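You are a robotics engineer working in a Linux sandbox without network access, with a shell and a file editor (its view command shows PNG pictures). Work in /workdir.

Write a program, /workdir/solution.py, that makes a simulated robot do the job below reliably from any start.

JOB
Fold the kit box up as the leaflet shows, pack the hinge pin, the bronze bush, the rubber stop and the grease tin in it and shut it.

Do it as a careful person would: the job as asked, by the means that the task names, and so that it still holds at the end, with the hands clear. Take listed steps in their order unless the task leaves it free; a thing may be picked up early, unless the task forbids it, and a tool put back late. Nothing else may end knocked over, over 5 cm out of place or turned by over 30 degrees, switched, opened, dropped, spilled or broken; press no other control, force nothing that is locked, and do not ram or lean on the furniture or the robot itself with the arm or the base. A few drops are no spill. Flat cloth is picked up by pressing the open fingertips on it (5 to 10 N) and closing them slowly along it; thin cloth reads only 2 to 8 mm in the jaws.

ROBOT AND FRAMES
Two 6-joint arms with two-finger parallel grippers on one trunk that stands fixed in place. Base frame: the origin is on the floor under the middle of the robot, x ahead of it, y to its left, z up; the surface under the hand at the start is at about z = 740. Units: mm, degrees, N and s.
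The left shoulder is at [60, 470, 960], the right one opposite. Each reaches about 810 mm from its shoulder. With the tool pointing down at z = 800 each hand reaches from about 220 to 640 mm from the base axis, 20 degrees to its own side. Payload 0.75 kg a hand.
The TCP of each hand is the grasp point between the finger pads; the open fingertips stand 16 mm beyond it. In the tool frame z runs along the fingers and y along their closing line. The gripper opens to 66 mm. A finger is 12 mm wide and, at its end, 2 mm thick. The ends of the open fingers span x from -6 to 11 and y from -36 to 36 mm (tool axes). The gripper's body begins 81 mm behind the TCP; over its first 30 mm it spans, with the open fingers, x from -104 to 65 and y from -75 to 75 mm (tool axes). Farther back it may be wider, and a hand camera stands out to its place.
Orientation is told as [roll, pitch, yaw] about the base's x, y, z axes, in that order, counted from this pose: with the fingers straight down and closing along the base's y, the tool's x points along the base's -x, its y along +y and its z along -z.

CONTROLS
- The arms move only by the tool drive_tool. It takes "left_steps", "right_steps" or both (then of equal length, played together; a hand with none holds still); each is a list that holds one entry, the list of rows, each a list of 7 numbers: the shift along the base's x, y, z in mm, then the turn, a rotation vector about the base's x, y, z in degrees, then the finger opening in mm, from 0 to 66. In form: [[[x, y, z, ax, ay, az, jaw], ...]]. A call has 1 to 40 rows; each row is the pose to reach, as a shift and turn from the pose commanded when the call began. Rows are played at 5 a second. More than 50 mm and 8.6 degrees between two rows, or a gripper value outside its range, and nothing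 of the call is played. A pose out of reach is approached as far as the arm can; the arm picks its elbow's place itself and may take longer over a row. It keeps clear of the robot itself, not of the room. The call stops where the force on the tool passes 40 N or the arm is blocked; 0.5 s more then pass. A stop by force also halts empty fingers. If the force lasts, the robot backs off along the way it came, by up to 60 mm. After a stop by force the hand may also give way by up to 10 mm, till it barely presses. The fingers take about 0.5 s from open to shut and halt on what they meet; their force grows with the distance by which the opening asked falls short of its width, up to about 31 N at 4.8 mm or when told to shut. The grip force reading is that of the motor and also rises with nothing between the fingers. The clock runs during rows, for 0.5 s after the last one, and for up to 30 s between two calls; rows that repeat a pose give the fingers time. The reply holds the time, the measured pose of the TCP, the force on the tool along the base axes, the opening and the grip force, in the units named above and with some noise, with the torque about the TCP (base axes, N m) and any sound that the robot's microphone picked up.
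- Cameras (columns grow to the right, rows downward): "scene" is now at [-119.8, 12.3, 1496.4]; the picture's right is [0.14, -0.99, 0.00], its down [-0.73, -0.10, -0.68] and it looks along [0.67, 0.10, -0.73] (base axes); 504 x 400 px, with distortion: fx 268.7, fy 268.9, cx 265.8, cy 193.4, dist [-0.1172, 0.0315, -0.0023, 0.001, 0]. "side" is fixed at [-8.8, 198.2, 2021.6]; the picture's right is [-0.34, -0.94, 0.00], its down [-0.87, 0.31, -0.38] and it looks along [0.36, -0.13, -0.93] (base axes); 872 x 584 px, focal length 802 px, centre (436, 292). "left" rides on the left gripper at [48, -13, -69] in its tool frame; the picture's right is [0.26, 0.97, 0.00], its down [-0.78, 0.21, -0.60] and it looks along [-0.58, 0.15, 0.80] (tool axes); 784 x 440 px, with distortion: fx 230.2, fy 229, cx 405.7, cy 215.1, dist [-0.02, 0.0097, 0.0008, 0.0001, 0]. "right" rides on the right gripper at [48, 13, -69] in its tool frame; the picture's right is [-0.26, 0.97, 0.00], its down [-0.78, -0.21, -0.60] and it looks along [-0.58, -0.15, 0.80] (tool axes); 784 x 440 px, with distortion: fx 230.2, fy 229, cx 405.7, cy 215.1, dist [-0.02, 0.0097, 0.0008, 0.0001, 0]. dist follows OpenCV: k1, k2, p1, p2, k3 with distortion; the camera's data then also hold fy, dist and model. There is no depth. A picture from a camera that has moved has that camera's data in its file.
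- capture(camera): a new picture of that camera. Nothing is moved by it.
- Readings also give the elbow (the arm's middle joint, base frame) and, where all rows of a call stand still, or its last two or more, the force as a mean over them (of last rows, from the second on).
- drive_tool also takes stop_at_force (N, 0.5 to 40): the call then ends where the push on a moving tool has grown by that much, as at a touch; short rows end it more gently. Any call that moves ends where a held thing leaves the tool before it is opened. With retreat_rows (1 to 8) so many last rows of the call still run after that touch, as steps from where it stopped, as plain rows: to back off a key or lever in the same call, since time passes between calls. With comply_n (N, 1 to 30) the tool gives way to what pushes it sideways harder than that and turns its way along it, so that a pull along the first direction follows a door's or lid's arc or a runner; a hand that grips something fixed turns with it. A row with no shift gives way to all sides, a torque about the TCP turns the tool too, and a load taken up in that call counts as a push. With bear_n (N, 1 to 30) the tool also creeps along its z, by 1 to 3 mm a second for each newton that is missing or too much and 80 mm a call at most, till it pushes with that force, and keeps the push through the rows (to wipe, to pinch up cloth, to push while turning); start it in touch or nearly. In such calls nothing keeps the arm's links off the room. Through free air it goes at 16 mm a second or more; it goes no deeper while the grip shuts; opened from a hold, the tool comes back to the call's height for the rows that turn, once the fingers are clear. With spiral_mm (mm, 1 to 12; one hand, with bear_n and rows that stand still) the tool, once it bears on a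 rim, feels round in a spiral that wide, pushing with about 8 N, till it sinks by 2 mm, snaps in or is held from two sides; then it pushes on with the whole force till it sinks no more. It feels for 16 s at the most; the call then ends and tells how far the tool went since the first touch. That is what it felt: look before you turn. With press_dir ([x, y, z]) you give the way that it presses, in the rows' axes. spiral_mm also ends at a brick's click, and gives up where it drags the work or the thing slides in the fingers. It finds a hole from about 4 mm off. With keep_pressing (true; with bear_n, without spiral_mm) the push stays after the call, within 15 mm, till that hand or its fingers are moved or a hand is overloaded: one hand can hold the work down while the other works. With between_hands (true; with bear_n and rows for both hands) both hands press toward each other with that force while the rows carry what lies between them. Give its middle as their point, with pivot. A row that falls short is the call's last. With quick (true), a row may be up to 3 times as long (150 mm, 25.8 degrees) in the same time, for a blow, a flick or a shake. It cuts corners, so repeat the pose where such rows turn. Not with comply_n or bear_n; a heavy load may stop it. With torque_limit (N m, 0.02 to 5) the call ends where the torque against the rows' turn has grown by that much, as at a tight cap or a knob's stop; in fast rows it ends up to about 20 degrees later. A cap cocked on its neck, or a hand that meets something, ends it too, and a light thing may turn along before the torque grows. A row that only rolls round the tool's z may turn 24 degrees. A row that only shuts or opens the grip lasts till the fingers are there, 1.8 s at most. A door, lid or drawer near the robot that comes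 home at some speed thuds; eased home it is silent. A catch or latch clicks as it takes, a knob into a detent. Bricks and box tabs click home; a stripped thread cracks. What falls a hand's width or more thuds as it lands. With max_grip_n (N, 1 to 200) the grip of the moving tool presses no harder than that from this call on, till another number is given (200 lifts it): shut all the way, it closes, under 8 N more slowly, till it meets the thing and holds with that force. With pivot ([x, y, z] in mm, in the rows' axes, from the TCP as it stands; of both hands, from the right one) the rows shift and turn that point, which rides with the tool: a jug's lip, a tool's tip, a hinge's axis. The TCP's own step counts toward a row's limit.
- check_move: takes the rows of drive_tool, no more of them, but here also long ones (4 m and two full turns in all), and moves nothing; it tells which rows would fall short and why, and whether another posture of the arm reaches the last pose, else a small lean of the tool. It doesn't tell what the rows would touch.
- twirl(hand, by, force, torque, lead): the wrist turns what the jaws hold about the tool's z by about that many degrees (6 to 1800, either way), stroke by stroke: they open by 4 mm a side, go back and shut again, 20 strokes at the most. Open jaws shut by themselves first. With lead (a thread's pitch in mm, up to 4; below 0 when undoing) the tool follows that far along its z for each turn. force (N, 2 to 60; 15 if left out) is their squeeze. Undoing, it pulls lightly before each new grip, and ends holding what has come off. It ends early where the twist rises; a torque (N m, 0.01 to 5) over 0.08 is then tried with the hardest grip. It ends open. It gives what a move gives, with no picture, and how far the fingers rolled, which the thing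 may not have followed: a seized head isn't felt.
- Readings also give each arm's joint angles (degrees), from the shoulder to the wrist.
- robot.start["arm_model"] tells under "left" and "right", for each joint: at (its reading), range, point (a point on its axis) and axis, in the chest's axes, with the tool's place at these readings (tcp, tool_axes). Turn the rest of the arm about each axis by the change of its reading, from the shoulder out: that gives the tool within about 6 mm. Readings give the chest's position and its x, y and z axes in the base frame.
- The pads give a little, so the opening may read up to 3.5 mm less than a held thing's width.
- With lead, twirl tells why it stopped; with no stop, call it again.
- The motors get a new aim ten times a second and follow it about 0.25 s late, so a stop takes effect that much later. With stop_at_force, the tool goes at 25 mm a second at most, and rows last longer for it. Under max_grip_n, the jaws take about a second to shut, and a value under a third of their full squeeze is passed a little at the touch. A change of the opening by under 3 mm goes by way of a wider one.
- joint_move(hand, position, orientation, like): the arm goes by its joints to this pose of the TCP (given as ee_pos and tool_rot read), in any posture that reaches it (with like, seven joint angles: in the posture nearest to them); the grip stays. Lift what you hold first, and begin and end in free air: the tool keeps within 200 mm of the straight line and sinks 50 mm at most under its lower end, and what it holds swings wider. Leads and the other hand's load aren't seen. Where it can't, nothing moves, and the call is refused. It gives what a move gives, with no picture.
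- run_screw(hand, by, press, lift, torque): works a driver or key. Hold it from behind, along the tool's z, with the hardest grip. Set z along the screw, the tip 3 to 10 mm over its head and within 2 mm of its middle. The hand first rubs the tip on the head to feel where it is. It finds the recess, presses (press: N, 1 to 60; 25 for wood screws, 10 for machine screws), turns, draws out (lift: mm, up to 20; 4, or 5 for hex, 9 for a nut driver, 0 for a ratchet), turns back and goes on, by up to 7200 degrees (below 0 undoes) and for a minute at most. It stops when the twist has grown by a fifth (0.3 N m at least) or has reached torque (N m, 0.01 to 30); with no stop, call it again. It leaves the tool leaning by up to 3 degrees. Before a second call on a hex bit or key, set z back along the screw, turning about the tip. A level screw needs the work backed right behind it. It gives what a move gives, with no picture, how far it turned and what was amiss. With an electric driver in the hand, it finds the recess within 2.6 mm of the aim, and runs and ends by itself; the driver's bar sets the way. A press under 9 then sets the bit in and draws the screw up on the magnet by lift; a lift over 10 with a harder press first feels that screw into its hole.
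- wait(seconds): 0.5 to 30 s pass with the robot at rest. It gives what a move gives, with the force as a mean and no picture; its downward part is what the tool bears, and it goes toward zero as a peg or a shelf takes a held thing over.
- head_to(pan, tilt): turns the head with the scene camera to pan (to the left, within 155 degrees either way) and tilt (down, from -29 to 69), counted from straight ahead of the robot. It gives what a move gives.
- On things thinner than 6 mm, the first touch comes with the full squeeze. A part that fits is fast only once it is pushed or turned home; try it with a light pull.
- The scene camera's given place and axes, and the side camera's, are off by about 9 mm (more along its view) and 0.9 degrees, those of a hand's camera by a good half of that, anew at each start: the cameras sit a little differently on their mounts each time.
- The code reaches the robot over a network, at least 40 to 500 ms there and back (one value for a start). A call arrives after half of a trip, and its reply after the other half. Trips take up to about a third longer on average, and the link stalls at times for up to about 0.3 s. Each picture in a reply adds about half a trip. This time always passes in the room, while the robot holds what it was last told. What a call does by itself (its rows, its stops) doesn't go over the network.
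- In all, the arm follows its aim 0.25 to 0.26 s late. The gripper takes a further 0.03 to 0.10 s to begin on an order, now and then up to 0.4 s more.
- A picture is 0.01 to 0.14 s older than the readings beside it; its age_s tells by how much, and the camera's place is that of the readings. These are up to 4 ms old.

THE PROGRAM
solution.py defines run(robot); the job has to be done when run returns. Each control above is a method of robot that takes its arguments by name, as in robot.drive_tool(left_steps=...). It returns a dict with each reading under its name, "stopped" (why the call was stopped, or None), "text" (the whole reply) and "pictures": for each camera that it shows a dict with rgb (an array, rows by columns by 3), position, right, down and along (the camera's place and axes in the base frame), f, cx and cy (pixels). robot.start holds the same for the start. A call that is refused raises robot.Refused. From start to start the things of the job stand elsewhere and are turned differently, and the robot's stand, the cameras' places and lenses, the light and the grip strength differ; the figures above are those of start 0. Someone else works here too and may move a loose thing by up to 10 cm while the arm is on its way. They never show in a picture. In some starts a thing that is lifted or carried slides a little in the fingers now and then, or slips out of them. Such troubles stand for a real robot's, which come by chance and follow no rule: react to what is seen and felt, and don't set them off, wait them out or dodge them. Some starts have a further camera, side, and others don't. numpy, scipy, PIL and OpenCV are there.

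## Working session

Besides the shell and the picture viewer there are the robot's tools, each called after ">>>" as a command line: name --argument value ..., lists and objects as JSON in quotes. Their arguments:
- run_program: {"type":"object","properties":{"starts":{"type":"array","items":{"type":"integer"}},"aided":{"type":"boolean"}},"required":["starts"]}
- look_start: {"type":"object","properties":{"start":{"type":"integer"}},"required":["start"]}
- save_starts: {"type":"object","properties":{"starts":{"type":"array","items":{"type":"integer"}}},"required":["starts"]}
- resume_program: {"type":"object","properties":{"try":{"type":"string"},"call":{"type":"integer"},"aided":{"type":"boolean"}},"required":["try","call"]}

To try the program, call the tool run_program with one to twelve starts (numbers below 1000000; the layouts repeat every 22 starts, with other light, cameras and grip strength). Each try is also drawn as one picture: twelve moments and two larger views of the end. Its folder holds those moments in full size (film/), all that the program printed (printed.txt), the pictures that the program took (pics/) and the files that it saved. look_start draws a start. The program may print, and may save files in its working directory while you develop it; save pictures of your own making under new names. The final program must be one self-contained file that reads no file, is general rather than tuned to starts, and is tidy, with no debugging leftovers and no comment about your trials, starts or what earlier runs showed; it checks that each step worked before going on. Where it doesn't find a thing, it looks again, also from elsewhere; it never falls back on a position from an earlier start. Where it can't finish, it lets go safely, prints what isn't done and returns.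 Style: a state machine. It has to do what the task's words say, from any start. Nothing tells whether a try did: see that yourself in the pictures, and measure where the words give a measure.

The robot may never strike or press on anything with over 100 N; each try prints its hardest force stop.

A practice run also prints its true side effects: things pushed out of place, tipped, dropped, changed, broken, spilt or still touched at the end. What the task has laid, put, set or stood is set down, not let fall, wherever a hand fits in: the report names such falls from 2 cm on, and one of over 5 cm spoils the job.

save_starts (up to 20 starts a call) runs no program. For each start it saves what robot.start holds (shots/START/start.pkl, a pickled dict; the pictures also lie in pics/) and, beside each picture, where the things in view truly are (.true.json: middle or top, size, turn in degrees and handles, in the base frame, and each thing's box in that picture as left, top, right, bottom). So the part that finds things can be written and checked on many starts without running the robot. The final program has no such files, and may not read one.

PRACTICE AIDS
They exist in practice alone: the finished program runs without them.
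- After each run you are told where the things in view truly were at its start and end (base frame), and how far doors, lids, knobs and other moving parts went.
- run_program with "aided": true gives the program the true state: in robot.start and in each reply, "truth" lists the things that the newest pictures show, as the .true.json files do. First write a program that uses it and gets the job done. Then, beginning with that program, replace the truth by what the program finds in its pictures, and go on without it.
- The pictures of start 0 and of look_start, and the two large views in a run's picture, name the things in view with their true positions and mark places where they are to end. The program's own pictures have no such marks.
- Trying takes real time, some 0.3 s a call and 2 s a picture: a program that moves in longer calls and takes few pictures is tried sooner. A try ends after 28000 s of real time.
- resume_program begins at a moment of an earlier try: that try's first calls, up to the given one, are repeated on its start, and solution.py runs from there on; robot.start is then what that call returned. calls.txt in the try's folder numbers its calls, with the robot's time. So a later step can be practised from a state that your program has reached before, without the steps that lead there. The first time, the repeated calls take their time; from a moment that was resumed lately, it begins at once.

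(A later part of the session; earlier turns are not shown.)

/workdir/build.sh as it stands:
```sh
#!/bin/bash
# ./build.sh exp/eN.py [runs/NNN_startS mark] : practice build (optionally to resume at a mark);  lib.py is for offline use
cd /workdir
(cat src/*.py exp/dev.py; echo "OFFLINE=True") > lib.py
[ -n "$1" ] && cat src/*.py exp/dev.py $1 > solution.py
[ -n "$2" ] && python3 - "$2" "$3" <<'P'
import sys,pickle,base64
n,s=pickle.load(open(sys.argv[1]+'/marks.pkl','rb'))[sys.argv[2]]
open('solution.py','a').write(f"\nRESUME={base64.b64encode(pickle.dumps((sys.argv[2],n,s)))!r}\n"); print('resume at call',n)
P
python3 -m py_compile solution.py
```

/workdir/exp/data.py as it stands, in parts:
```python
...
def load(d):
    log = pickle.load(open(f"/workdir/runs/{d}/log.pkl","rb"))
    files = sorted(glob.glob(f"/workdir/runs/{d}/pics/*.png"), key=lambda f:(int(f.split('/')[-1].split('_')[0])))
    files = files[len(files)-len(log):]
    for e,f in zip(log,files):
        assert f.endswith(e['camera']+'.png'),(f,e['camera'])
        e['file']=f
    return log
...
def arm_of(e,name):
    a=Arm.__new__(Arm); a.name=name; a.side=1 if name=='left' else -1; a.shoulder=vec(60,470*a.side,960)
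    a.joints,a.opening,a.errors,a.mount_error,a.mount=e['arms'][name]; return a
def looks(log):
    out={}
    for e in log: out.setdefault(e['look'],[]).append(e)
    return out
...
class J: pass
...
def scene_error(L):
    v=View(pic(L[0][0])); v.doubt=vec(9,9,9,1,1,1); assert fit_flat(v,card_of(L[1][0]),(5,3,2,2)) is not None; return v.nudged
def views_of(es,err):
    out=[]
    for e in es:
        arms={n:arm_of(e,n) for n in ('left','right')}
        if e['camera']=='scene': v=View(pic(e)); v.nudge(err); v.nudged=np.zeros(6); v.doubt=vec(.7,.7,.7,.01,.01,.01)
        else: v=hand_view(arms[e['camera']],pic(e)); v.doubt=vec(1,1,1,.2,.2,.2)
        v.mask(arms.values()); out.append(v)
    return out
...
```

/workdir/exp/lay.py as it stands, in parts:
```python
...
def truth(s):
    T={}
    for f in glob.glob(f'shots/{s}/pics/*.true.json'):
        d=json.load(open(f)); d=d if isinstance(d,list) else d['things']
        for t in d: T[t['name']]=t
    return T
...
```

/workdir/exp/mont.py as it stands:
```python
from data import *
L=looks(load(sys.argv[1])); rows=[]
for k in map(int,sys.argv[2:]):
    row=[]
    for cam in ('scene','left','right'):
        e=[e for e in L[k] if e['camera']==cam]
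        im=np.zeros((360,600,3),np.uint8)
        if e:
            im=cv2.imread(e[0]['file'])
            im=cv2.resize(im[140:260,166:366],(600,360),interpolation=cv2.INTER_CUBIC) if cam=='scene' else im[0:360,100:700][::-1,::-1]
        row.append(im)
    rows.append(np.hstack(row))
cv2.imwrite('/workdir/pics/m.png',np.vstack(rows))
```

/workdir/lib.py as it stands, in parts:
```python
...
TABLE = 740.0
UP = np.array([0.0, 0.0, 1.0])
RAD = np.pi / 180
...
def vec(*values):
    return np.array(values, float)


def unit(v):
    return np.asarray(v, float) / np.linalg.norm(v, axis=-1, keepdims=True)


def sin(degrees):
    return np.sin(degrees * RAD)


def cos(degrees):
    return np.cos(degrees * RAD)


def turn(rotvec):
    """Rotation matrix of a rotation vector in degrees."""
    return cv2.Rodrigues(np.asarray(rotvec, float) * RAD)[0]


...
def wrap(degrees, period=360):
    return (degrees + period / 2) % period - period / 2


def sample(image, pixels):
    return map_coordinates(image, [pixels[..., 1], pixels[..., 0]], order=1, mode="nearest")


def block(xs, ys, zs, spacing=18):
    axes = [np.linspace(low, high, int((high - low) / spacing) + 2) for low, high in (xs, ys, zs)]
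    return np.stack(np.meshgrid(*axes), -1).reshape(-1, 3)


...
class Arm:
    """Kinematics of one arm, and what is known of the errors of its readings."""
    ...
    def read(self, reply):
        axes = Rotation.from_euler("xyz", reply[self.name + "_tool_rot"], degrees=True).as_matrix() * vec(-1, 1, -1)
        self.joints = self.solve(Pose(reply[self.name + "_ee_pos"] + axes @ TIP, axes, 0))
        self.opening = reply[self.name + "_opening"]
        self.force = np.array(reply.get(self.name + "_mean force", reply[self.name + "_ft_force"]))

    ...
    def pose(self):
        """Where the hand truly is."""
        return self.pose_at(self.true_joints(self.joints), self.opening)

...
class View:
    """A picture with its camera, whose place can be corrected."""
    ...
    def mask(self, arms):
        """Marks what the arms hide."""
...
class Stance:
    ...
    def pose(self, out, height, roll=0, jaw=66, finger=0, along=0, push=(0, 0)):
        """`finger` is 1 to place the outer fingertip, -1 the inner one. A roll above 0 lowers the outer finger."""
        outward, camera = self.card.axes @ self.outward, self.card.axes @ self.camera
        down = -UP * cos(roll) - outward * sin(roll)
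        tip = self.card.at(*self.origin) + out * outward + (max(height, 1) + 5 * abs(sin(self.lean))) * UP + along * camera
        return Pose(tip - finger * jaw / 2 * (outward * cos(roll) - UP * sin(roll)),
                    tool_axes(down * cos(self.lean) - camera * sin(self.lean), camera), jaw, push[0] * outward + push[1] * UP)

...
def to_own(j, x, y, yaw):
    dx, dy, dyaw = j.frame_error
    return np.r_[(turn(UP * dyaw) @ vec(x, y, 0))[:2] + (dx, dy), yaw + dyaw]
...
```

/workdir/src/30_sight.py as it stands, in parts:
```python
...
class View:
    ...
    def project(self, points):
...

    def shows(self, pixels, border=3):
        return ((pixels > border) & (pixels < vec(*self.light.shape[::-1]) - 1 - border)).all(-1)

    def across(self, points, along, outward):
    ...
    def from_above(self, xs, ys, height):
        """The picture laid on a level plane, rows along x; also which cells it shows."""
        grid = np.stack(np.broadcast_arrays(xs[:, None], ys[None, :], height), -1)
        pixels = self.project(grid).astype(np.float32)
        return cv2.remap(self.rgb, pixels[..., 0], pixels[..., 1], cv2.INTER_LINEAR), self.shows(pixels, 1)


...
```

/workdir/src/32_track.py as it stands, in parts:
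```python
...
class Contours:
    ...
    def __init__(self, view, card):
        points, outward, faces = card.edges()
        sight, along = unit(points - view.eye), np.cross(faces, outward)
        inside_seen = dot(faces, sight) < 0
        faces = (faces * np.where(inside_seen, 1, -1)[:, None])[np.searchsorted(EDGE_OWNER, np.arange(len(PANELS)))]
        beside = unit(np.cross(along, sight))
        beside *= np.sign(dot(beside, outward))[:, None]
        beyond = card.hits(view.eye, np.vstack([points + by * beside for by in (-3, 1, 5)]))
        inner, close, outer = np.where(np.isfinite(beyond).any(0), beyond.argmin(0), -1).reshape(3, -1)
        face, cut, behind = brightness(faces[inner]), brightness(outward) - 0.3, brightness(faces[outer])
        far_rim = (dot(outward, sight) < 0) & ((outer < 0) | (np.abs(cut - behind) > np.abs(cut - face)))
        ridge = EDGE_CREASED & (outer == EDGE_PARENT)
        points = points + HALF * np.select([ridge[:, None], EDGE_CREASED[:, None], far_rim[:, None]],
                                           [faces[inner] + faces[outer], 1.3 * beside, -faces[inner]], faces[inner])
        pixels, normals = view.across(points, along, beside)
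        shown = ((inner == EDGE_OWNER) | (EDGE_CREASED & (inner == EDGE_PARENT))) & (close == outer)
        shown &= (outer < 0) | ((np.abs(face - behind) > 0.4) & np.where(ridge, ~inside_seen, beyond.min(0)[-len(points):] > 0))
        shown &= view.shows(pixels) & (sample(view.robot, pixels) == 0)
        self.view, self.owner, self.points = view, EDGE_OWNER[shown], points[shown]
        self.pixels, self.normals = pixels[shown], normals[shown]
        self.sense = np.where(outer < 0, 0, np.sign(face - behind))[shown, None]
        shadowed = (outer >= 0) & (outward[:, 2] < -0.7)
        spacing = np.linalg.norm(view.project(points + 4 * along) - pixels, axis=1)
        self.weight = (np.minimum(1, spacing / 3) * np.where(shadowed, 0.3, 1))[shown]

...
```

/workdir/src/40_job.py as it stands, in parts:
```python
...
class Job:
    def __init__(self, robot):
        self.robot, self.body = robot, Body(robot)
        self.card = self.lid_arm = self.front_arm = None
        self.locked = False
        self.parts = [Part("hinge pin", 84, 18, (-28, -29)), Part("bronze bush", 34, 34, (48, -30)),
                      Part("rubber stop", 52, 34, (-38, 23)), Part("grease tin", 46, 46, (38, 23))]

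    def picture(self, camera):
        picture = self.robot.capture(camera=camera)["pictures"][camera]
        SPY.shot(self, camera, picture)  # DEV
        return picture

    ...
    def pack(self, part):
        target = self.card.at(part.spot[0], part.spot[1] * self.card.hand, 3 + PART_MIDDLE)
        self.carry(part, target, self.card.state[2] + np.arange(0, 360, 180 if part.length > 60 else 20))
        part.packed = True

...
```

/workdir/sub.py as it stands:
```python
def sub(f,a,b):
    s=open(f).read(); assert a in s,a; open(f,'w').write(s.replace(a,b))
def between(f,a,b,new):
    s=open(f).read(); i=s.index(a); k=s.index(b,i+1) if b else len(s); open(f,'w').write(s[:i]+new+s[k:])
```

View /workdir/pics/m.png

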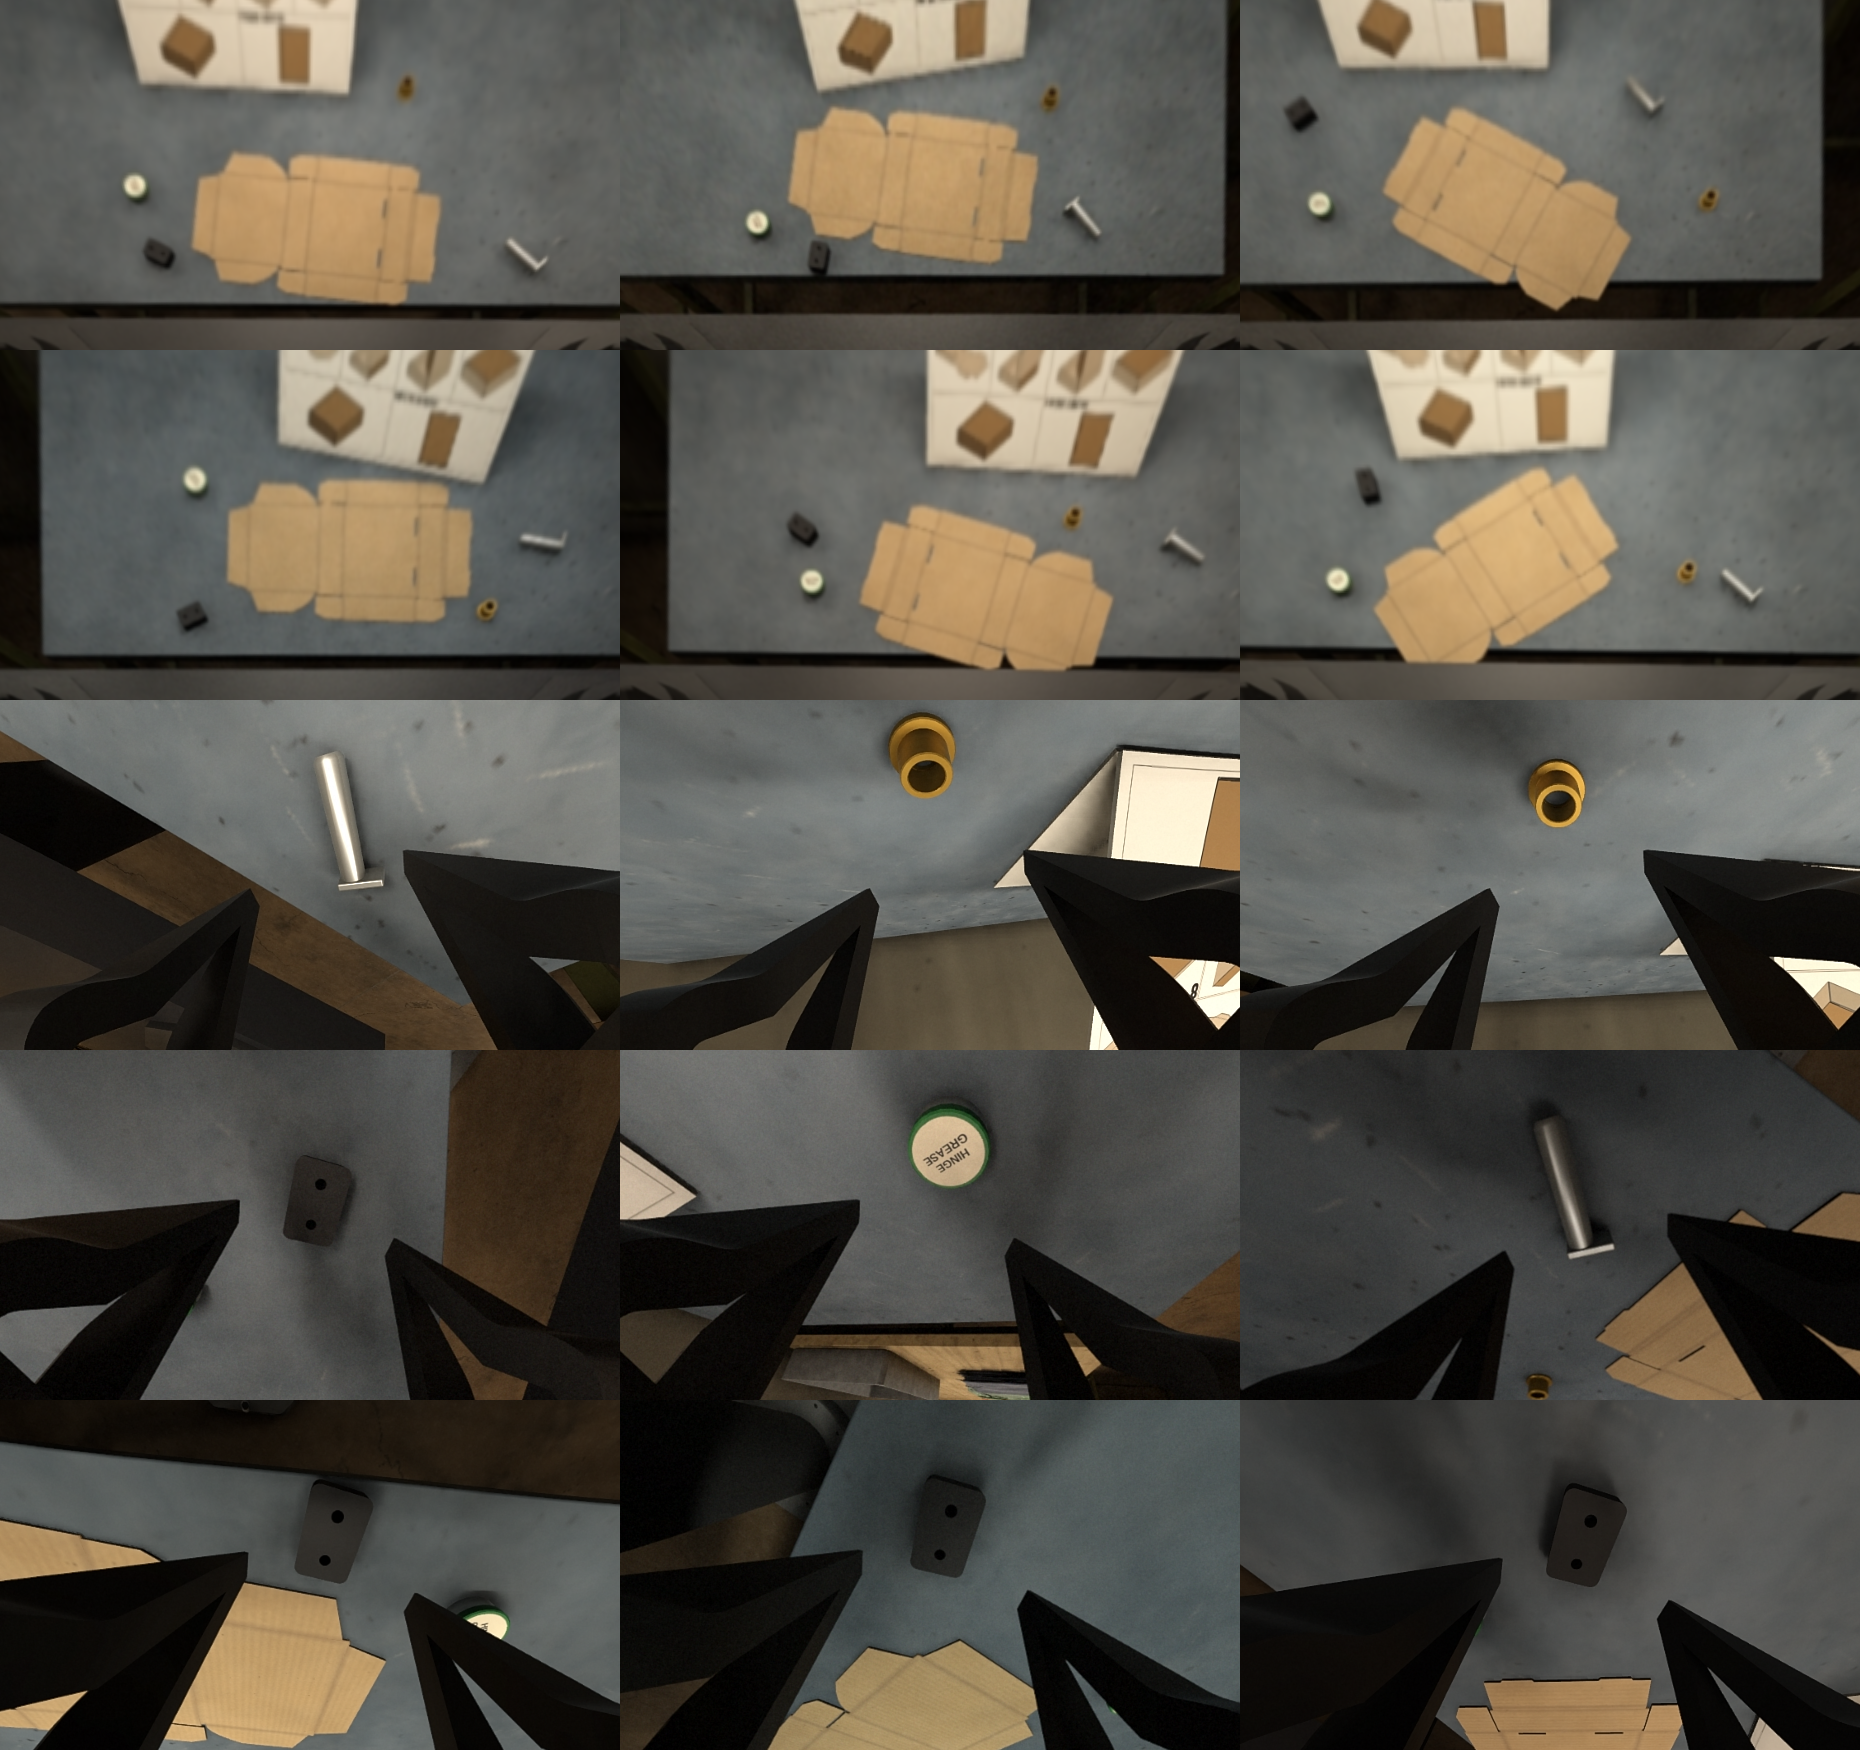

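```bash
cd /workdir/exp && python3 - <<'E'
from data import *
L=looks(load("050_start32"))
for k in (0,52,54,56,58,60,61):
    for e in L[k][:1]:
        print(k,[ {a:b for a,b in t.items() if a not in('box','box_px')} for n,t in e['true'].items() if 'kit' not in n][:5 if k in(0,61) else 1])
E
python3 mont.py 050_start32 53 57 61
```

```text
0 [{'name': 'hinge pin', 'centre': [347.0, -432.0, 750.0], 'size': [84.0, 33.0, 22.0], 'yaw': -134.0, 'tilt': 2, 'foot_top_z': [738.0, 762.0]}, {'name': 'bronze bush', 'centre': [675.0, -194.0, 750.0], 'size': [34.0, 34.0, 20.0], 'yaw': -173.0, 'tilt': 0, 'foot_top_z': [740.0, 760.0]}, {'name': 'rubber stop', 'centre': [344.0, 301.0, 750.0], 'size': [52.0, 34.0, 20.0], 'yaw': -116.0, 'tilt': 0, 'foot_top_z': [740.0, 760.0]}, {'name': 'grease tin', 'centre': [472.0, 345.0, 750.0], 'size': [46.0, 46.0, 20.0], 'yaw': 21.0, 'tilt': 0, 'foot_top_z': [740.0, 760.0]}]
52 [{'name': 'hinge pin', 'centre': [347.0, -432.0, 750.0], 'size': [84.0, 33.0, 22.0], 'yaw': -134.0, 'tilt': 2, 'foot_top_z': [738.0, 762.0]}]
54 [{'name': 'hinge pin', 'centre': [396.0, -60.0, 753.0], 'size': [84.0, 33.0, 22.0], 'yaw': 0.0, 'tilt': 2, 'foot_top_z': [741.0, 765.0]}]
56 [{'name': 'hinge pin', 'centre': [396.0, -60.0, 753.0], 'size': [84.0, 33.0, 22.0], 'yaw': 0.0, 'tilt': 2, 'foot_top_z': [741.0, 765.0]}]
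58 [{'name': 'hinge pin', 'centre': [396.0, -60.0, 753.0], 'size': [84.0, 33.0, 22.0], 'yaw': 0.0, 'tilt': 2, 'foot_top_z': [741.0, 765.0]}]
60 [{'name': 'hinge pin', 'centre': [396.0, -60.0, 753.0], 'size': [84.0, 33.0, 22.0], 'yaw': 0.0, 'tilt': 2, 'foot_top_z': [741.0, 765.0]}]
61 [{'name': 'hinge pin', 'centre': [396.0, -60.0, 753.0], 'size': [84.0, 33.0, 22.0], 'yaw': 0.0, 'tilt': 2, 'foot_top_z': [741.0, 765.0]}, {'name': 'bronze bush', 'centre': [477.0, -64.0, 753.0], 'size': [34.0, 34.0, 20.0], 'yaw': 126.0, 'tilt': 0, 'foot_top_z': [743.0, 763.0]}, {'name': 'rubber stop', 'centre': [386.0, -14.0, 753.0], 'size': [52.0, 34.0, 20.0], 'yaw': -100.0, 'tilt': 0, 'foot_top_z': [743.0, 763.0]}, {'name': 'grease tin', 'centre': [468.0, -15.0, 753.0], 'size': [46.0, 46.0, 20.0], 'yaw': -114.0, 'tilt': 0, 'foot_top_z': [743.0, 763.0]}]
```

View /workdir/pics/m.png

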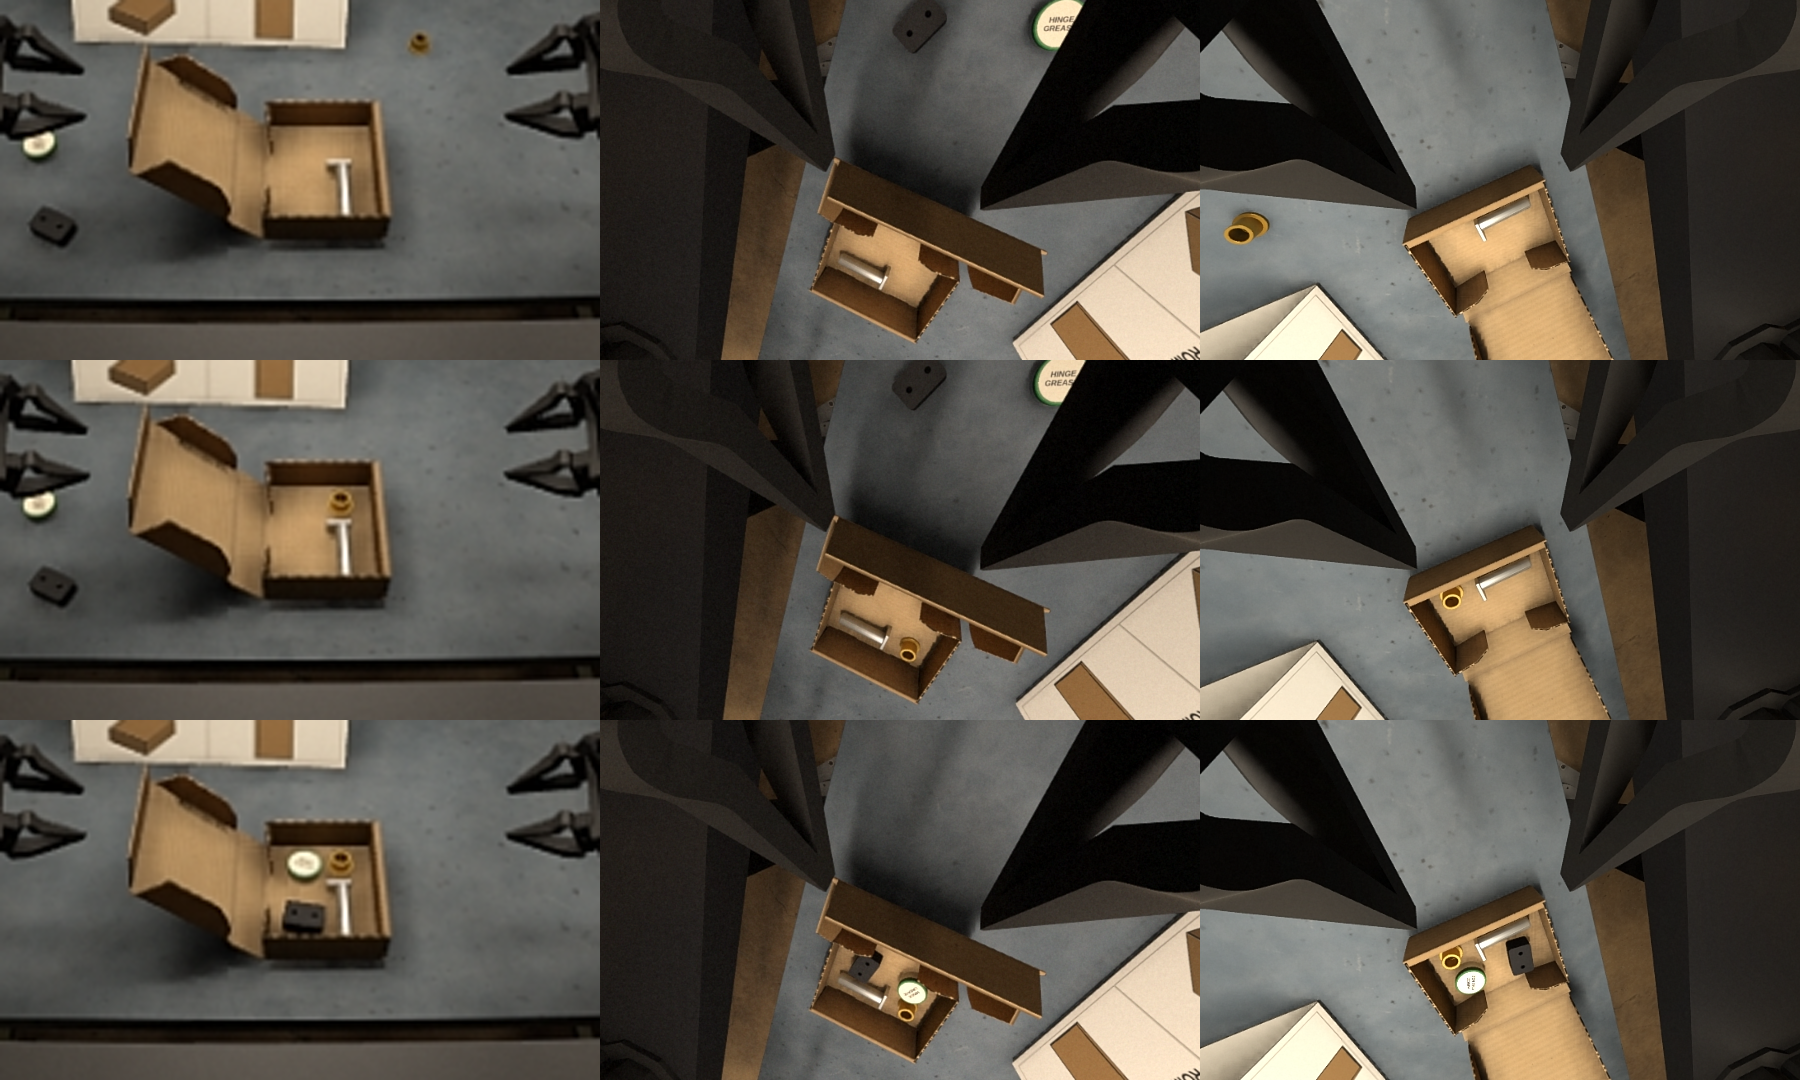

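```bash
cd /workdir && cat > src/22_parts.py <<'E'


# ---------------------------------------------------------------- the parts

PART_MIDDLE = 10.0


def ring(radius, height):
    return np.array([(radius * cos(angle), radius * sin(angle), height) for angle in range(0, 360, 20)])


class Part:
    """A thing to pack.

    `tone` is a measure of colour that is higher on the `patch` of the part than around it.
    `spot` is its place in the box: ahead of and to the left of the floor's middle."""

    def __init__(self, name, length, width, patch, tone, spot):
        self.name, self.length, self.width, self.patch, self.tone, self.spot = name, length, width, patch, tone, spot
        self.middle, self.heading = None, 0.0

    def points(self):
        box = block((-self.length / 2, self.length / 2), (-self.width / 2, self.width / 2), (-8, 12), spacing=8)
        if self.length == self.width:
            box = box[np.hypot(box[:, 0], box[:, 1]) < self.width / 2 + 2]
        return box @ turn(UP * self.heading).T + self.middle

    def holds(self):
        """The headings across which the fingers can take it, each with the width they meet."""
        if self.length == self.width:
            return [(heading, self.width) for heading in range(0, 360, 20)]
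        return [(self.heading + by, width) for by, width in zip((0, 90, 180, 270), (self.width, self.length) * 2) if width < 56]


def kit_parts():
    """The tones take red and blue as multiples of the table's."""
    return [Part("hinge pin", 84, 18, block((-38, 38), (-4.5, 4.5), (4, 4)),
                 lambda red, blue: np.log(np.maximum(blue, 0.3)), (-24, -29)),
            Part("bronze bush", 34, 34, np.vstack([ring(17, -8), ring(12.5, 10)]),
                 lambda red, blue: 1.5 * np.clip((red - blue) / (red + blue + 0.15), 0.1, 1), (50, -30)),
            Part("rubber stop", 52, 34, block((-25, 25), (-16, 16), (-10, 10)),
                 lambda red, blue: -np.log(np.clip(red, 0.3, 1)), (-30, 23)),
            Part("grease tin", 46, 46, ring(20.5, 10),
                 lambda red, blue: np.log(np.maximum(blue, 0.6)), (40, 23))]
E
cat > src/33_find.py <<'E'


# ---------------------------------------------------------------- finding things

def cast(view, points, height):
    """Where the sight lines through the points meet a level plane."""
    return (view.eye + (points - view.eye) * (height - view.eye[2]) / (points[:, 2:] - view.eye[2]))[:, :2]


def table_colour(view):
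    grid = block((330, 640), (-480, 480), (TABLE, TABLE), spacing=12)
    pixels = view.project(grid)
    columns, rows = pixels[view.shows(pixels) & (sample(view.robot, pixels) == 0)].astype(int).T
    hue = view.hue[rows, columns]
    return np.median(view.rgb[rows, columns][hue <= np.median(hue)], 0) if len(hue) else vec(100, 100, 100)


def match_part(view, part, around, reach, cell):
    """The best match of a part's outline within `reach` of a place: how good it is (up to 1), middle and heading."""
    pad = int(60 / cell)
    xs, ys = (middle + cell * np.arange(-span // cell - pad, span // cell + pad + 1) for middle, span in zip(around, reach))
    rgb, shown = view.from_above(xs, ys, around[2])
    tone = np.where(shown, part.tone(*np.moveaxis(rgb / table_colour(view), 2, 0)[::2]), np.nan).astype(np.float32)

    def tones(offset):
        row, column = pad + np.clip(np.round(offset / cell), -pad, pad).astype(int)
        return tone[row:row + len(xs) - 2 * pad, column:column + len(ys) - 2 * pad]

    headings, scores = np.arange(0, 180 if part.length > part.width else 1, 3.0 * cell), []
    for heading in headings:
        outline = cast(view, part.patch @ turn(UP * heading).T + around, around[2]) - around[:2]
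        corners = cv2.convexHull(outline.astype(np.float32))[:, 0]
        sides = np.roll(corners, -1, 0) - corners
        ways = np.r_[0, np.cumsum(np.linalg.norm(sides, axis=1))]
        score = 0
        for way in np.interp((np.arange(28) + 0.5) / 28, ways / ways[-1], np.arange(len(ways))):
            point, normal = corners[int(way)] + way % 1 * sides[int(way)], unit(sides[int(way)])[::-1] * (1, -1)
            score += np.nan_to_num(np.tanh((tones(point - 4 * normal) - tones(point + 5 * normal)) / 0.3)) / 28
        scores.append(score)
    scores = np.array(scores)
    top = np.argwhere(scores >= scores.max() - 0.04)
    top = top[np.abs(top - np.unravel_index(scores.argmax(), scores.shape))[:, 1:].max(1) * cell < 12]
    heading = np.angle(np.exp(2j * RAD * headings[top[:, 0]]).sum(), deg=True) / 2
    return scores.max(), vec(xs[pad + top[:, 1]].mean(), ys[pad + top[:, 2]].mean(), around[2]), heading


def find_part(view, part, around=(480, 0), reach=(300, 620)):
    middle = match_part(view, part, vec(*around[:2], TABLE + PART_MIDDLE), reach, 3.0)[1]
    return match_part(view, part, middle, (18, 18), 1.5)
E
python3 - <<'E'
from sub import *
sub('/workdir/src/30_sight.py','''cv2.INTER_LINEAR), self.shows(pixels, 1)''','''cv2.INTER_LINEAR), self.clear(pixels)''')
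sub('/workdir/src/30_sight.py','''    def shows(self, pixels, border=3):
        return ((pixels > border) & (pixels < vec(*self.light.shape[::-1]) - 1 - border)).all(-1)
''','''    def shows(self, pixels):
        return ((pixels > 2) & (pixels < vec(*self.light.shape[::-1]) - 3)).all(-1) & (sample(self.robot, pixels) == 0)
''')
sub('/workdir/src/30_sight.py','self.clear(pixels)','self.shows(pixels)')
sub('/workdir/src/32_track.py','view.shows(pixels) & (sample(view.robot, pixels) == 0)','view.shows(pixels)')
sub('/workdir/src/33_find.py','view.shows(pixels) & (sample(view.robot, pixels) == 0)','view.shows(pixels)')
sub('/workdir/src/40_job.py','''[Part("hinge pin", 84, 18, (-28, -29)), Part("bronze bush", 34, 34, (48, -30)),
                      Part("rubber stop", 52, 34, (-38, 23)), Part("grease tin", 46, 46, (38, 23))]''','kit_parts()')
E
./build.sh; cd exp; cat > t3.py <<'E'
from data import *
def show(v,p,true,fe,**kw):
    j=J(); j.frame_error=fe; t=true[p.name]; x,y,h=to_own(j,*t['centre'][:2],t['yaw'])
    if kw: kw=dict(around=(x+20,y-30),reach=(110,110))
    s,m,hd=find_part(v,p,**kw); d=(m-(x,y,0))@turn(UP*h)
    keep=v.robot.copy(); cv2.circle(v.robot,tuple(v.project(vec(x,y,750)).astype(int).tolist()),int(45*v.picture['f']/np.linalg.norm(v.eye-(x,y,750))),1,-1)
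    s2=find_part(v,p,**kw)[0]; v.robot=keep
    return f"{p.name[-4:]} {s:.2f}/{s2:.2f} {d[0]:+.0f},{d[1]:+.0f}"+(f",{wrap(hd-h,180):+.0f}" if p.length>p.width else "")
for d in ("050_start32","050_start0","050_start5","050_start21","050_start2","050_start16"):
    L=looks(load(d)); err=scene_error(L); fe=L[1][0]['frame_error']
    for k in (0,61):
      if k in L:
        v=views_of(L[k][:1],err)[0]; t=time.time(); print(d,k,' | '.join(show(v,p,L[k][0]['true'],fe) for p in kit_parts()),round(time.time()-t,1))
    for k in L:
        if L[k][0]['camera']!='scene':
            v=views_of(L[k],err)[0]; tr=L[k][0]['true']
            p=min((p for p in kit_parts() if p.name in tr),key=lambda p:np.linalg.norm(tr[p.name]['centre']-arm_of(L[k][0],L[k][0]['camera']).pose.tip))
            print('    hand',k,show(v,p,tr,fe,a=1))
E
python3 t3.py
```

```text
050_start32 0  pin 0.94/0.68 -2,-6,+3 | bush 0.68/0.34 -1,-0 | stop 0.95/0.47 +4,-2,+1 |  tin 0.98/0.56 -2,-0 0.8
050_start32 61  pin 0.98/0.78 +3,-5,-0 | bush 0.65/0.58 +4,-0 | stop 0.81/0.71 +0,-1,+3 |  tin 0.99/0.56 -1,+1 0.8
    hand 52  pin 0.99/0.56 -2,-2,+2
    hand 54 bush 0.98/0.00 -6,-1
    hand 56 bush 0.97/0.00 -3,-1
    hand 58 stop 0.86/0.28 +2,-2,-0
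    hand 60  tin 0.99/0.14 -1,-1
050_start0 0  pin 0.96/0.70 +1,-6,+1 | bush 0.74/0.26 +1,-1 | stop 0.84/0.43 +2,+2,-2 |  tin 0.98/0.60 -2,-0 0.8
    hand 2  pin 1.00/0.46 -1,-7,+2
    hand 4 stop 0.68/0.41 +3,+2,-2
050_start5 0  pin 0.68/0.54 -2,-5,-1 | bush 0.81/0.32 +0,+1 | stop 0.94/0.70 -0,-5,-2 |  tin 0.97/0.61 +2,-3 0.8
050_start21 0  pin 0.92/0.66 -3,-5,+2 | bush 0.85/0.36 -3,+1 | stop 0.94/0.44 -1,+4,+2 |  tin 0.95/0.58 +1,+0 0.8
    hand 2 stop 0.94/0.49 +3,+1,+1
050_start2 0  pin 0.88/0.65 -2,-9,+0 | bush 0.77/0.38 +0,-1 | stop 0.96/0.45 -4,+1,-1 |  tin 0.98/0.62 -1,+1 0.8
    hand 2 stop 0.75/0.32 +3,+4,+10
    hand 4  tin 0.99/0.37 +1,-2
050_start16 0  pin 0.92/0.66 -1,-9,+3 | bush 0.78/0.35 -3,-2 | stop 0.94/0.55 -0,-1,+0 |  tin 0.97/0.56 -0,+0 0.8
    hand 2 bush 0.96/0.01 +2,-3
```

```bash
cd /workdir && python3 - <<'E'
from sub import *
f='/workdir/src/33_find.py'
sub(f,'''    rgb, shown = view.from_above(xs, ys, around[2])
    tone = np.where(shown, part.tone(*np.moveaxis(rgb / table_colour(view), 2, 0)[::2]), np.nan).astype(np.float32)
''','''    tone = part.tone(*relative_colours(view, xs, ys, around[2])).astype(np.float32)
''')
sub(f,'''def match_part(''','''def relative_colours(view, xs, ys, height):
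    """Red and blue on a level plane as multiples of the table's; NaN on wide things much lighter or darker than it."""
    rgb, shown = view.from_above(xs, ys, height)
    red, _, blue = np.moveaxis(rgb / table_colour(view), 2, 0)
    ground = cv2.medianBlur(np.where(shown, np.minimum(100 * blue, 255), 100).astype(np.uint8), int(85 / (xs[1] - xs[0])) | 1) / 100
    ground = np.where(shown & (ground > 0.3) & (ground < 1.5), np.minimum(ground, 1.15), np.nan)
    return red / ground, blue / ground


def match_part(''')
f='/workdir/src/22_parts.py'
sub(f,'np.log(np.maximum(blue, 0.3))','1.5 * np.log(np.maximum(blue - warmth(red, blue), 0.85))')
sub(f,'np.log(np.maximum(blue, 0.6))','np.log(np.maximum(blue - warmth(red, blue), 0.95))')
sub(f,'-np.log(np.clip(red, 0.3, 1))','-1.3 * np.log(np.clip(red + warmth(red, blue), 0.3, 1))')
sub(f,'''def kit_parts''','''def warmth(red, blue):
    return 3 * np.maximum(red - 1.4 * blue, 0)


def kit_parts''')
sub('/workdir/exp/t3.py','s2=find_part(v,p,**kw)[0];','s2,m2,_=find_part(v,p,**kw);')
sub('/workdir/exp/t3.py','{s2:.2f} ','{s2:.2f}{m2[:2].round() if s2>.5 else str()} ')
E
./build.sh; cd exp; python3 t3.py
```

```text
050_start32 0  pin 0.99/0.84[673.  38.] -2,-6,+3 | bush 0.67/0.35 -1,-0 | stop 0.98/0.56[237. 457.] +3,-2,+1 |  tin 0.97/0.53[685. 266.] -1,-0 0.8
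050_start32 61  pin 0.98/0.84[673.  39.] +7,-5,+0 | bush 0.67/0.62[530.  17.] +4,-0 | stop 0.56/0.56[237. 457.] -434,-229,-17 |  tin 1.00/0.51[685. 265.] -1,+2 0.8
    hand 52  pin 1.00/0.71[ 268. -485.] -2,-2,+1
    hand 54 bush 0.98/0.00 -6,-1
    hand 56 bush 0.98/0.00 -3,-1
    hand 58 stop 0.91/0.24 +3,-2,-1
    hand 60  tin 0.96/0.14 -1,-1
050_start0 0  pin 0.99/0.81[723. -84.] +1,-6,+1 | bush 0.74/0.36 +1,-1 | stop 0.70/0.44 +1,+2,+2 |  tin 0.97/0.49 -2,-0 0.8
    hand 2  pin 1.00/0.38 -1,-7,+3
    hand 4 stop 0.70/0.47 +4,+1,+3
050_start5 0  pin 0.80/0.78[720. 121.] -3,-4,-1 | bush 0.81/0.39 +0,+1 | stop 0.97/0.46 +0,-5,-1 |  tin 0.97/0.55[721. 343.] +2,-2 0.8
050_start21 0  pin 0.98/0.78[ 607. -243.] -2,-5,+2 | bush 0.85/0.37 -3,+1 | stop 0.97/0.54[231. 379.] -0,+4,+2 |  tin 0.95/0.47 +0,+1 0.8
    hand 2 stop 0.96/0.39 +3,+0,+3
050_start2 0  pin 0.95/0.77[ 607. -301.] -2,-9,+1 | bush 0.76/0.37 +0,-1 | stop 0.98/0.54[ 228. -363.] -4,+1,-1 |  tin 0.97/0.49 -1,+1 0.8
    hand 2 stop 0.73/0.25 +3,+5,+15
    hand 4  tin 0.97/0.11 +1,-3
050_start16 0  pin 0.98/0.78[655.  -1.] -2,-9,+2 | bush 0.79/0.34 -3,-3 | stop 0.97/0.52[248. 465.] -1,-1,+0 |  tin 0.97/0.49 -0,-1 0.8
    hand 2 bush 0.97/0.02 +2,-3
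```

```bash
cd /workdir && python3 - <<'E'
from sub import *
f='/workdir/src/33_find.py'
s=open(f).read(); a=s.index('def relative_colours'); b=s.index('def match_part')
s=s[:a]+'''def relative_colours(view, xs, ys, height):
    """Red and blue on a level plane as multiples of the table's there; NaN on the robot, on the leaflet and off the table."""
    rgb, shown = view.from_above(xs, ys, height)
    rgb, cell = rgb / table_colour(view), xs[1] - xs[0]
    ground = cv2.medianBlur(np.where(shown, np.minimum(100 * rgb.mean(2), 115), 100).astype(np.uint8), int(85 / cell) | 1)
    for white in cv2.findContours((rgb.min(2) > 1.45).astype(np.uint8), cv2.RETR_EXTERNAL, cv2.CHAIN_APPROX_SIMPLE)[0]:
        if cv2.contourArea(white) * cell ** 2 > 6000:
            for thickness in (-1, int(16 / cell)):
                cv2.drawContours(ground, [white], 0, 0, thickness)
    ground = np.where(shown & (ground > 30), ground / 100, np.nan)
    return rgb[..., 0] / ground, rgb[..., 2] / ground


'''+s[b:]
s=s.replace('''    middle = match_part(view, part, vec(*around[:2], TABLE + PART_MIDDLE), reach, 3.0)[1]
    return match_part(view, part, middle, (18, 18), 1.5)''','''    score, middle, _ = match_part(view, part, vec(*around[:2], TABLE + PART_MIDDLE), reach, 3.0)
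    fine, middle, heading = match_part(view, part, middle, (15, 15), 1.5)
    return (score + fine) / 2, middle, heading''')
open(f,'w').write(s)
E
./build.sh; cd exp; python3 t3.py; cat > t4.py <<'E'
from data import *
from lay import truth
for s in range(22):
    st=pickle.load(open(f'/workdir/shots/{s}/start.pkl','rb')); v=View(st['pictures']['scene']); arms=[Arm(n,st) for n in('left','right')]; v.mask(arms); T=truth(s); out=[]
    for p in kit_parts():
        sc,m,h=find_part(v,p); c=vec(*T[p.name]['centre']) if p.name in T else vec(0,0,0)
        vis=v.shows(v.project(c+ring(25,0))).mean()
        out.append(f"{p.name[-4:]} v{vis:.1f} {sc:.2f} "+("ok" if np.linalg.norm(m-c)<45 else f"NO{m[:2].round()}"))
    print(s,' | '.join(out))
E
python3 t4.py
```

```text
050_start32 0  pin 0.96/0.67[248.  11.] -2,-6,+3 | bush 0.70/0.34 -1,-0 | stop 0.96/0.50[229. 457.] +3,-2,+1 |  tin 0.97/0.46 -1,-0 0.9
050_start32 61  pin 0.99/0.53[251. 152.] +5,-5,+0 | bush 0.65/0.61[530.  17.] +4,-0 | stop 0.50/0.48 -434,-235,-22 |  tin 0.98/0.35 -2,+3 0.9
    hand 52  pin 0.99/0.69[ 268. -482.] -2,-2,+1
    hand 54 bush 0.97/0.00 -6,-1
    hand 56 bush 0.97/0.00 -3,-1
    hand 58 stop 0.91/0.24 +3,-2,-1
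    hand 60  tin 0.95/0.14 -1,-1
050_start0 0  pin 0.98/0.48 +1,-6,+1 | bush 0.76/0.29 +1,-1 | stop 0.70/0.45 -0,+2,+0 |  tin 0.97/0.38 -2,-0 0.9
    hand 2  pin 0.99/0.36 -1,-7,+3
    hand 4 stop 0.74/0.42 +4,+2,+3
050_start5 0  pin 0.77/0.44 -3,-4,-1 | bush 0.79/0.38 +0,+1 | stop 0.94/0.38 +0,-5,-1 |  tin 0.96/0.36 +2,-2 0.9
050_start21 0  pin 0.97/0.61[246. 240.] -3,-5,+2 | bush 0.82/0.31 -3,+1 | stop 0.95/0.51[233. 381.] -0,+4,+2 |  tin 0.94/0.41 +0,+1 0.9
    hand 2 stop 0.97/0.41 +3,+0,+3
050_start2 0  pin 0.95/0.59[249.  81.] -2,-9,+1 | bush 0.75/0.36 +0,-1 | stop 0.97/0.50[ 226. -363.] -4,+1,-1 |  tin 0.97/0.35 -1,+1 0.9
    hand 2 stop 0.85/0.28 +3,+5,+15
    hand 4  tin 0.97/0.09 +1,-3
050_start16 0  pin 0.96/0.54[ 251. -577.] -2,-9,+2 | bush 0.76/0.33 -3,-3 | stop 0.96/0.56[243.  96.] -1,-1,+0 |  tin 0.97/0.42 -0,-1 0.8
    hand 2 bush 0.95/0.02 +2,-3
0  pin v0.9 0.97 NO[ 398. -311.] | bush v0.9 0.30 NO[ 332. -127.] | stop v0.9 0.69 NO[317. 223.] |  tin v0.9 0.97 NO[378. 344.]
1  pin v1.0 0.95 NO[ 337. -338.] | bush v1.0 0.73 NO[ 522. -492.] | stop v1.0 0.84 NO[552. 374.] |  tin v1.0 0.96 NO[427. 345.]
2  pin v1.0 0.94 NO[ 481. -487.] | bush v1.0 0.76 NO[ 542. -262.] | stop v1.0 0.97 NO[515. 285.] |  tin v1.0 0.96 NO[406. 262.]
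3  pin v1.0 0.80 NO[253. 292.] | bush v1.0 0.83 NO[ 343. -307.] | stop v1.0 0.93 NO[315. 366.] |  tin v1.0 0.98 NO[288. 244.]
4  pin v1.0 0.98 NO[ 411. -360.] | bush v1.0 0.82 NO[ 345. -330.] | stop v1.0 0.96 NO[416. 256.] |  tin v1.0 0.97 NO[437. 492.]
5  pin v1.0 0.43 NO[ 216. -210.] | bush v1.0 0.77 NO[ 458. -306.] | stop v1.0 0.47 NO[ 495. -549.] |  tin v1.0 0.96 NO[458. 452.]
6  pin v0.0 0.98 NO[ 345. -349.] | bush v0.0 0.71 NO[ 517. -297.] | stop v0.0 0.97 NO[545. 353.] |  tin v0.0 0.97 NO[361. 294.]
7  pin v1.0 0.89 NO[ 475. -318.] | bush v1.0 0.71 NO[ 430. -460.] | stop v1.0 0.94 NO[390. 406.] |  tin v1.0 0.39 NO[ 284. -584.]
8  pin v1.0 0.98 NO[ 439. -329.] | bush v1.0 0.70 NO[ 469. -260.] | stop v1.0 0.95 NO[364. 325.] |  tin v1.0 0.94 NO[553. 350.]
9  pin v1.0 0.72 NO[ 293. -360.] | bush v1.0 0.80 NO[ 358. -322.] | stop v1.0 0.93 NO[313. 383.] |  tin v1.0 0.38 NO[ 275. -341.]
10  pin v1.0 0.97 NO[ 351. -408.] | bush v1.0 0.30 NO[294.  60.] | stop v1.0 0.96 NO[346. 315.] |  tin v1.0 0.96 NO[474. 360.]
11  pin v1.0 0.78 NO[ 407. -373.] | bush v1.0 0.80 NO[ 358. -285.] | stop v1.0 0.92 NO[644. 439.] |  tin v1.0 0.97 NO[379. 351.]
12  pin v0.7 0.97 NO[ 540. -358.] | bush v0.7 0.72 NO[ 346. -380.] | stop v0.7 0.92 NO[519. 493.] |  tin v0.7 0.93 NO[370. 327.]
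13  pin v1.0 0.99 NO[ 415. -354.] | bush v1.0 0.77 NO[ 269. -297.] | stop v1.0 0.96 NO[353. 304.] |  tin v1.0 0.97 NO[312. 428.]
14  pin v0.0 0.73 NO[ 539. -433.] | bush v0.0 0.32 NO[312. 235.] | stop v0.0 0.93 NO[504. 375.] |  tin v0.0 0.36 NO[ 513. -438.]
15  pin v1.0 0.98 NO[ 517. -461.] | bush v1.0 0.28 NO[ 341. -136.] | stop v1.0 0.94 NO[394. 359.] |  tin v1.0 0.41 NO[ 495. -468.]
16  pin v1.0 0.96 NO[ 391. -362.] | bush v1.0 0.74 NO[ 416. -262.] | stop v1.0 0.96 NO[580. 374.] |  tin v1.0 0.93 NO[390. 429.]
17  pin v1.0 0.45 NO[ 223. -232.] | bush v1.0 0.83 NO[ 280. -289.] | stop v1.0 0.89 NO[250. 283.] |  tin v1.0 0.97 NO[374. 318.]
18  pin v1.0 0.95 NO[ 465. -410.] | bush v1.0 0.77 NO[ 327. -461.] | stop v1.0 0.94 NO[370. 273.] |  tin v1.0 0.95 NO[551. 311.]
19  pin v0.0 0.97 NO[ 376. -320.] | bush v0.0 0.67 NO[ 543. -283.] | stop v0.0 0.92 NO[333. 358.] |  tin v0.0 0.38 NO[ 384. -294.]
20  pin v1.0 0.92 NO[ 490. -324.] | bush v1.0 0.73 NO[ 382. -299.] | stop v1.0 0.92 NO[581. 340.] |  tin v1.0 0.93 NO[504. 375.]
21  pin v0.7 0.97 NO[ 466. -473.] | bush v0.7 0.81 NO[ 329. -365.] | stop v0.7 0.97 NO[319. 231.] |  tin v0.7 0.71 NO[582. 222.]
```

```bash
cd /workdir && cat exp/lay.py | head -20; python3 - <<'E'
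from sub import *
f='/workdir/src/33_find.py'
sub(f,'''np.where(shown & (ground > 30), ground / 100, np.nan)''','''np.where(shown & (ground > 30), cv2.dilate(ground, np.ones((int(45 / cell),) * 2)) / 100, np.nan)''')
E
./build.sh; cd exp; python3 - <<'E'
from data import *
np.set_printoptions(precision=2)
L=looks(load("050_start32")); err=scene_error(L)
for v in views_of(L[61],err):
  print(table_colour(v))
  for n,p in (("stop",(386,-14,763)),("wall",(515,-40,765)),("floor",(430,0,743)),("pin",(396,-64,757)),("outer",(333,-40,765)),("bush",(477,-53,763))): print(n,np.array([sample(v.rgb[...,c],v.project(vec(*p)[None]))[0] for c in range(3)])/table_colour(v),end=' ')
  print()
E
```

```text
import sys; sys.path.insert(0,'.')
from lib import *
import json,glob
EDGE={**{s:200 for s in(1,8,9,11,13,17,19)},**{s:255 for s in(2,3,6,10,12,16,18,21)},**{s:300 for s in(0,4,5,7,14,15,20)}}
def truth(s):
    T={}
    for f in glob.glob(f'shots/{s}/pics/*.true.json'):
        d=json.load(open(f)); d=d if isinstance(d,list) else d['things']
        for t in d: T[t['name']]=t
    return T
def tcard(T):
    b=T['kit box']; return Card(*b['centre'][:2],wrap(b['yaw'],180),1 if abs(b['yaw'])<90 else -1)
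ITEMS=('hinge pin','bronze bush','rubber stop','grease tin')
if __name__=='__main__':
    tiles=[]
    for s in range(22):
        T=truth(s); c=tcard(T); st=pickle.load(open(f'shots/{s}/start.pkl','rb'))
        xs,ys=np.arange(760,160,-3.),np.arange(570,-570,-3.)
        im=np.clip(View(st['pictures']['side']).from_above(xs,ys,742)[0][...,::-1]*1.5,0,255).astype('uint8').copy()
        px=lambda p:(int((570-p[1])/3),int((760-p[0])/3))
[102.84 104.74 101.92]
stop [0.59 0.52 0.48] wall [0.45 0.27 0.09] floor [1.68 1.3  0.91] pin [2.08 1.93 1.82] outer [0.23 0.15 0.07] bush [1.16 0.81 0.39] 
[104.92 105.7  103.57]
stop [0.56 0.5  0.46] wall [0.53 0.32 0.12] floor [1.95 1.51 1.04] pin [1.88 1.73 1.57] outer [1.04 0.73 0.46] bush [1.16 0.79 0.32] 
[131.66 134.7  131.05]
stop [0.48 0.43 0.41] wall [0.43 0.25 0.1 ] floor [1.79 1.4  0.99] pin [1.45 1.33 1.21] outer [0.94 0.69 0.44] bush [1.03 0.73 0.27] 
```

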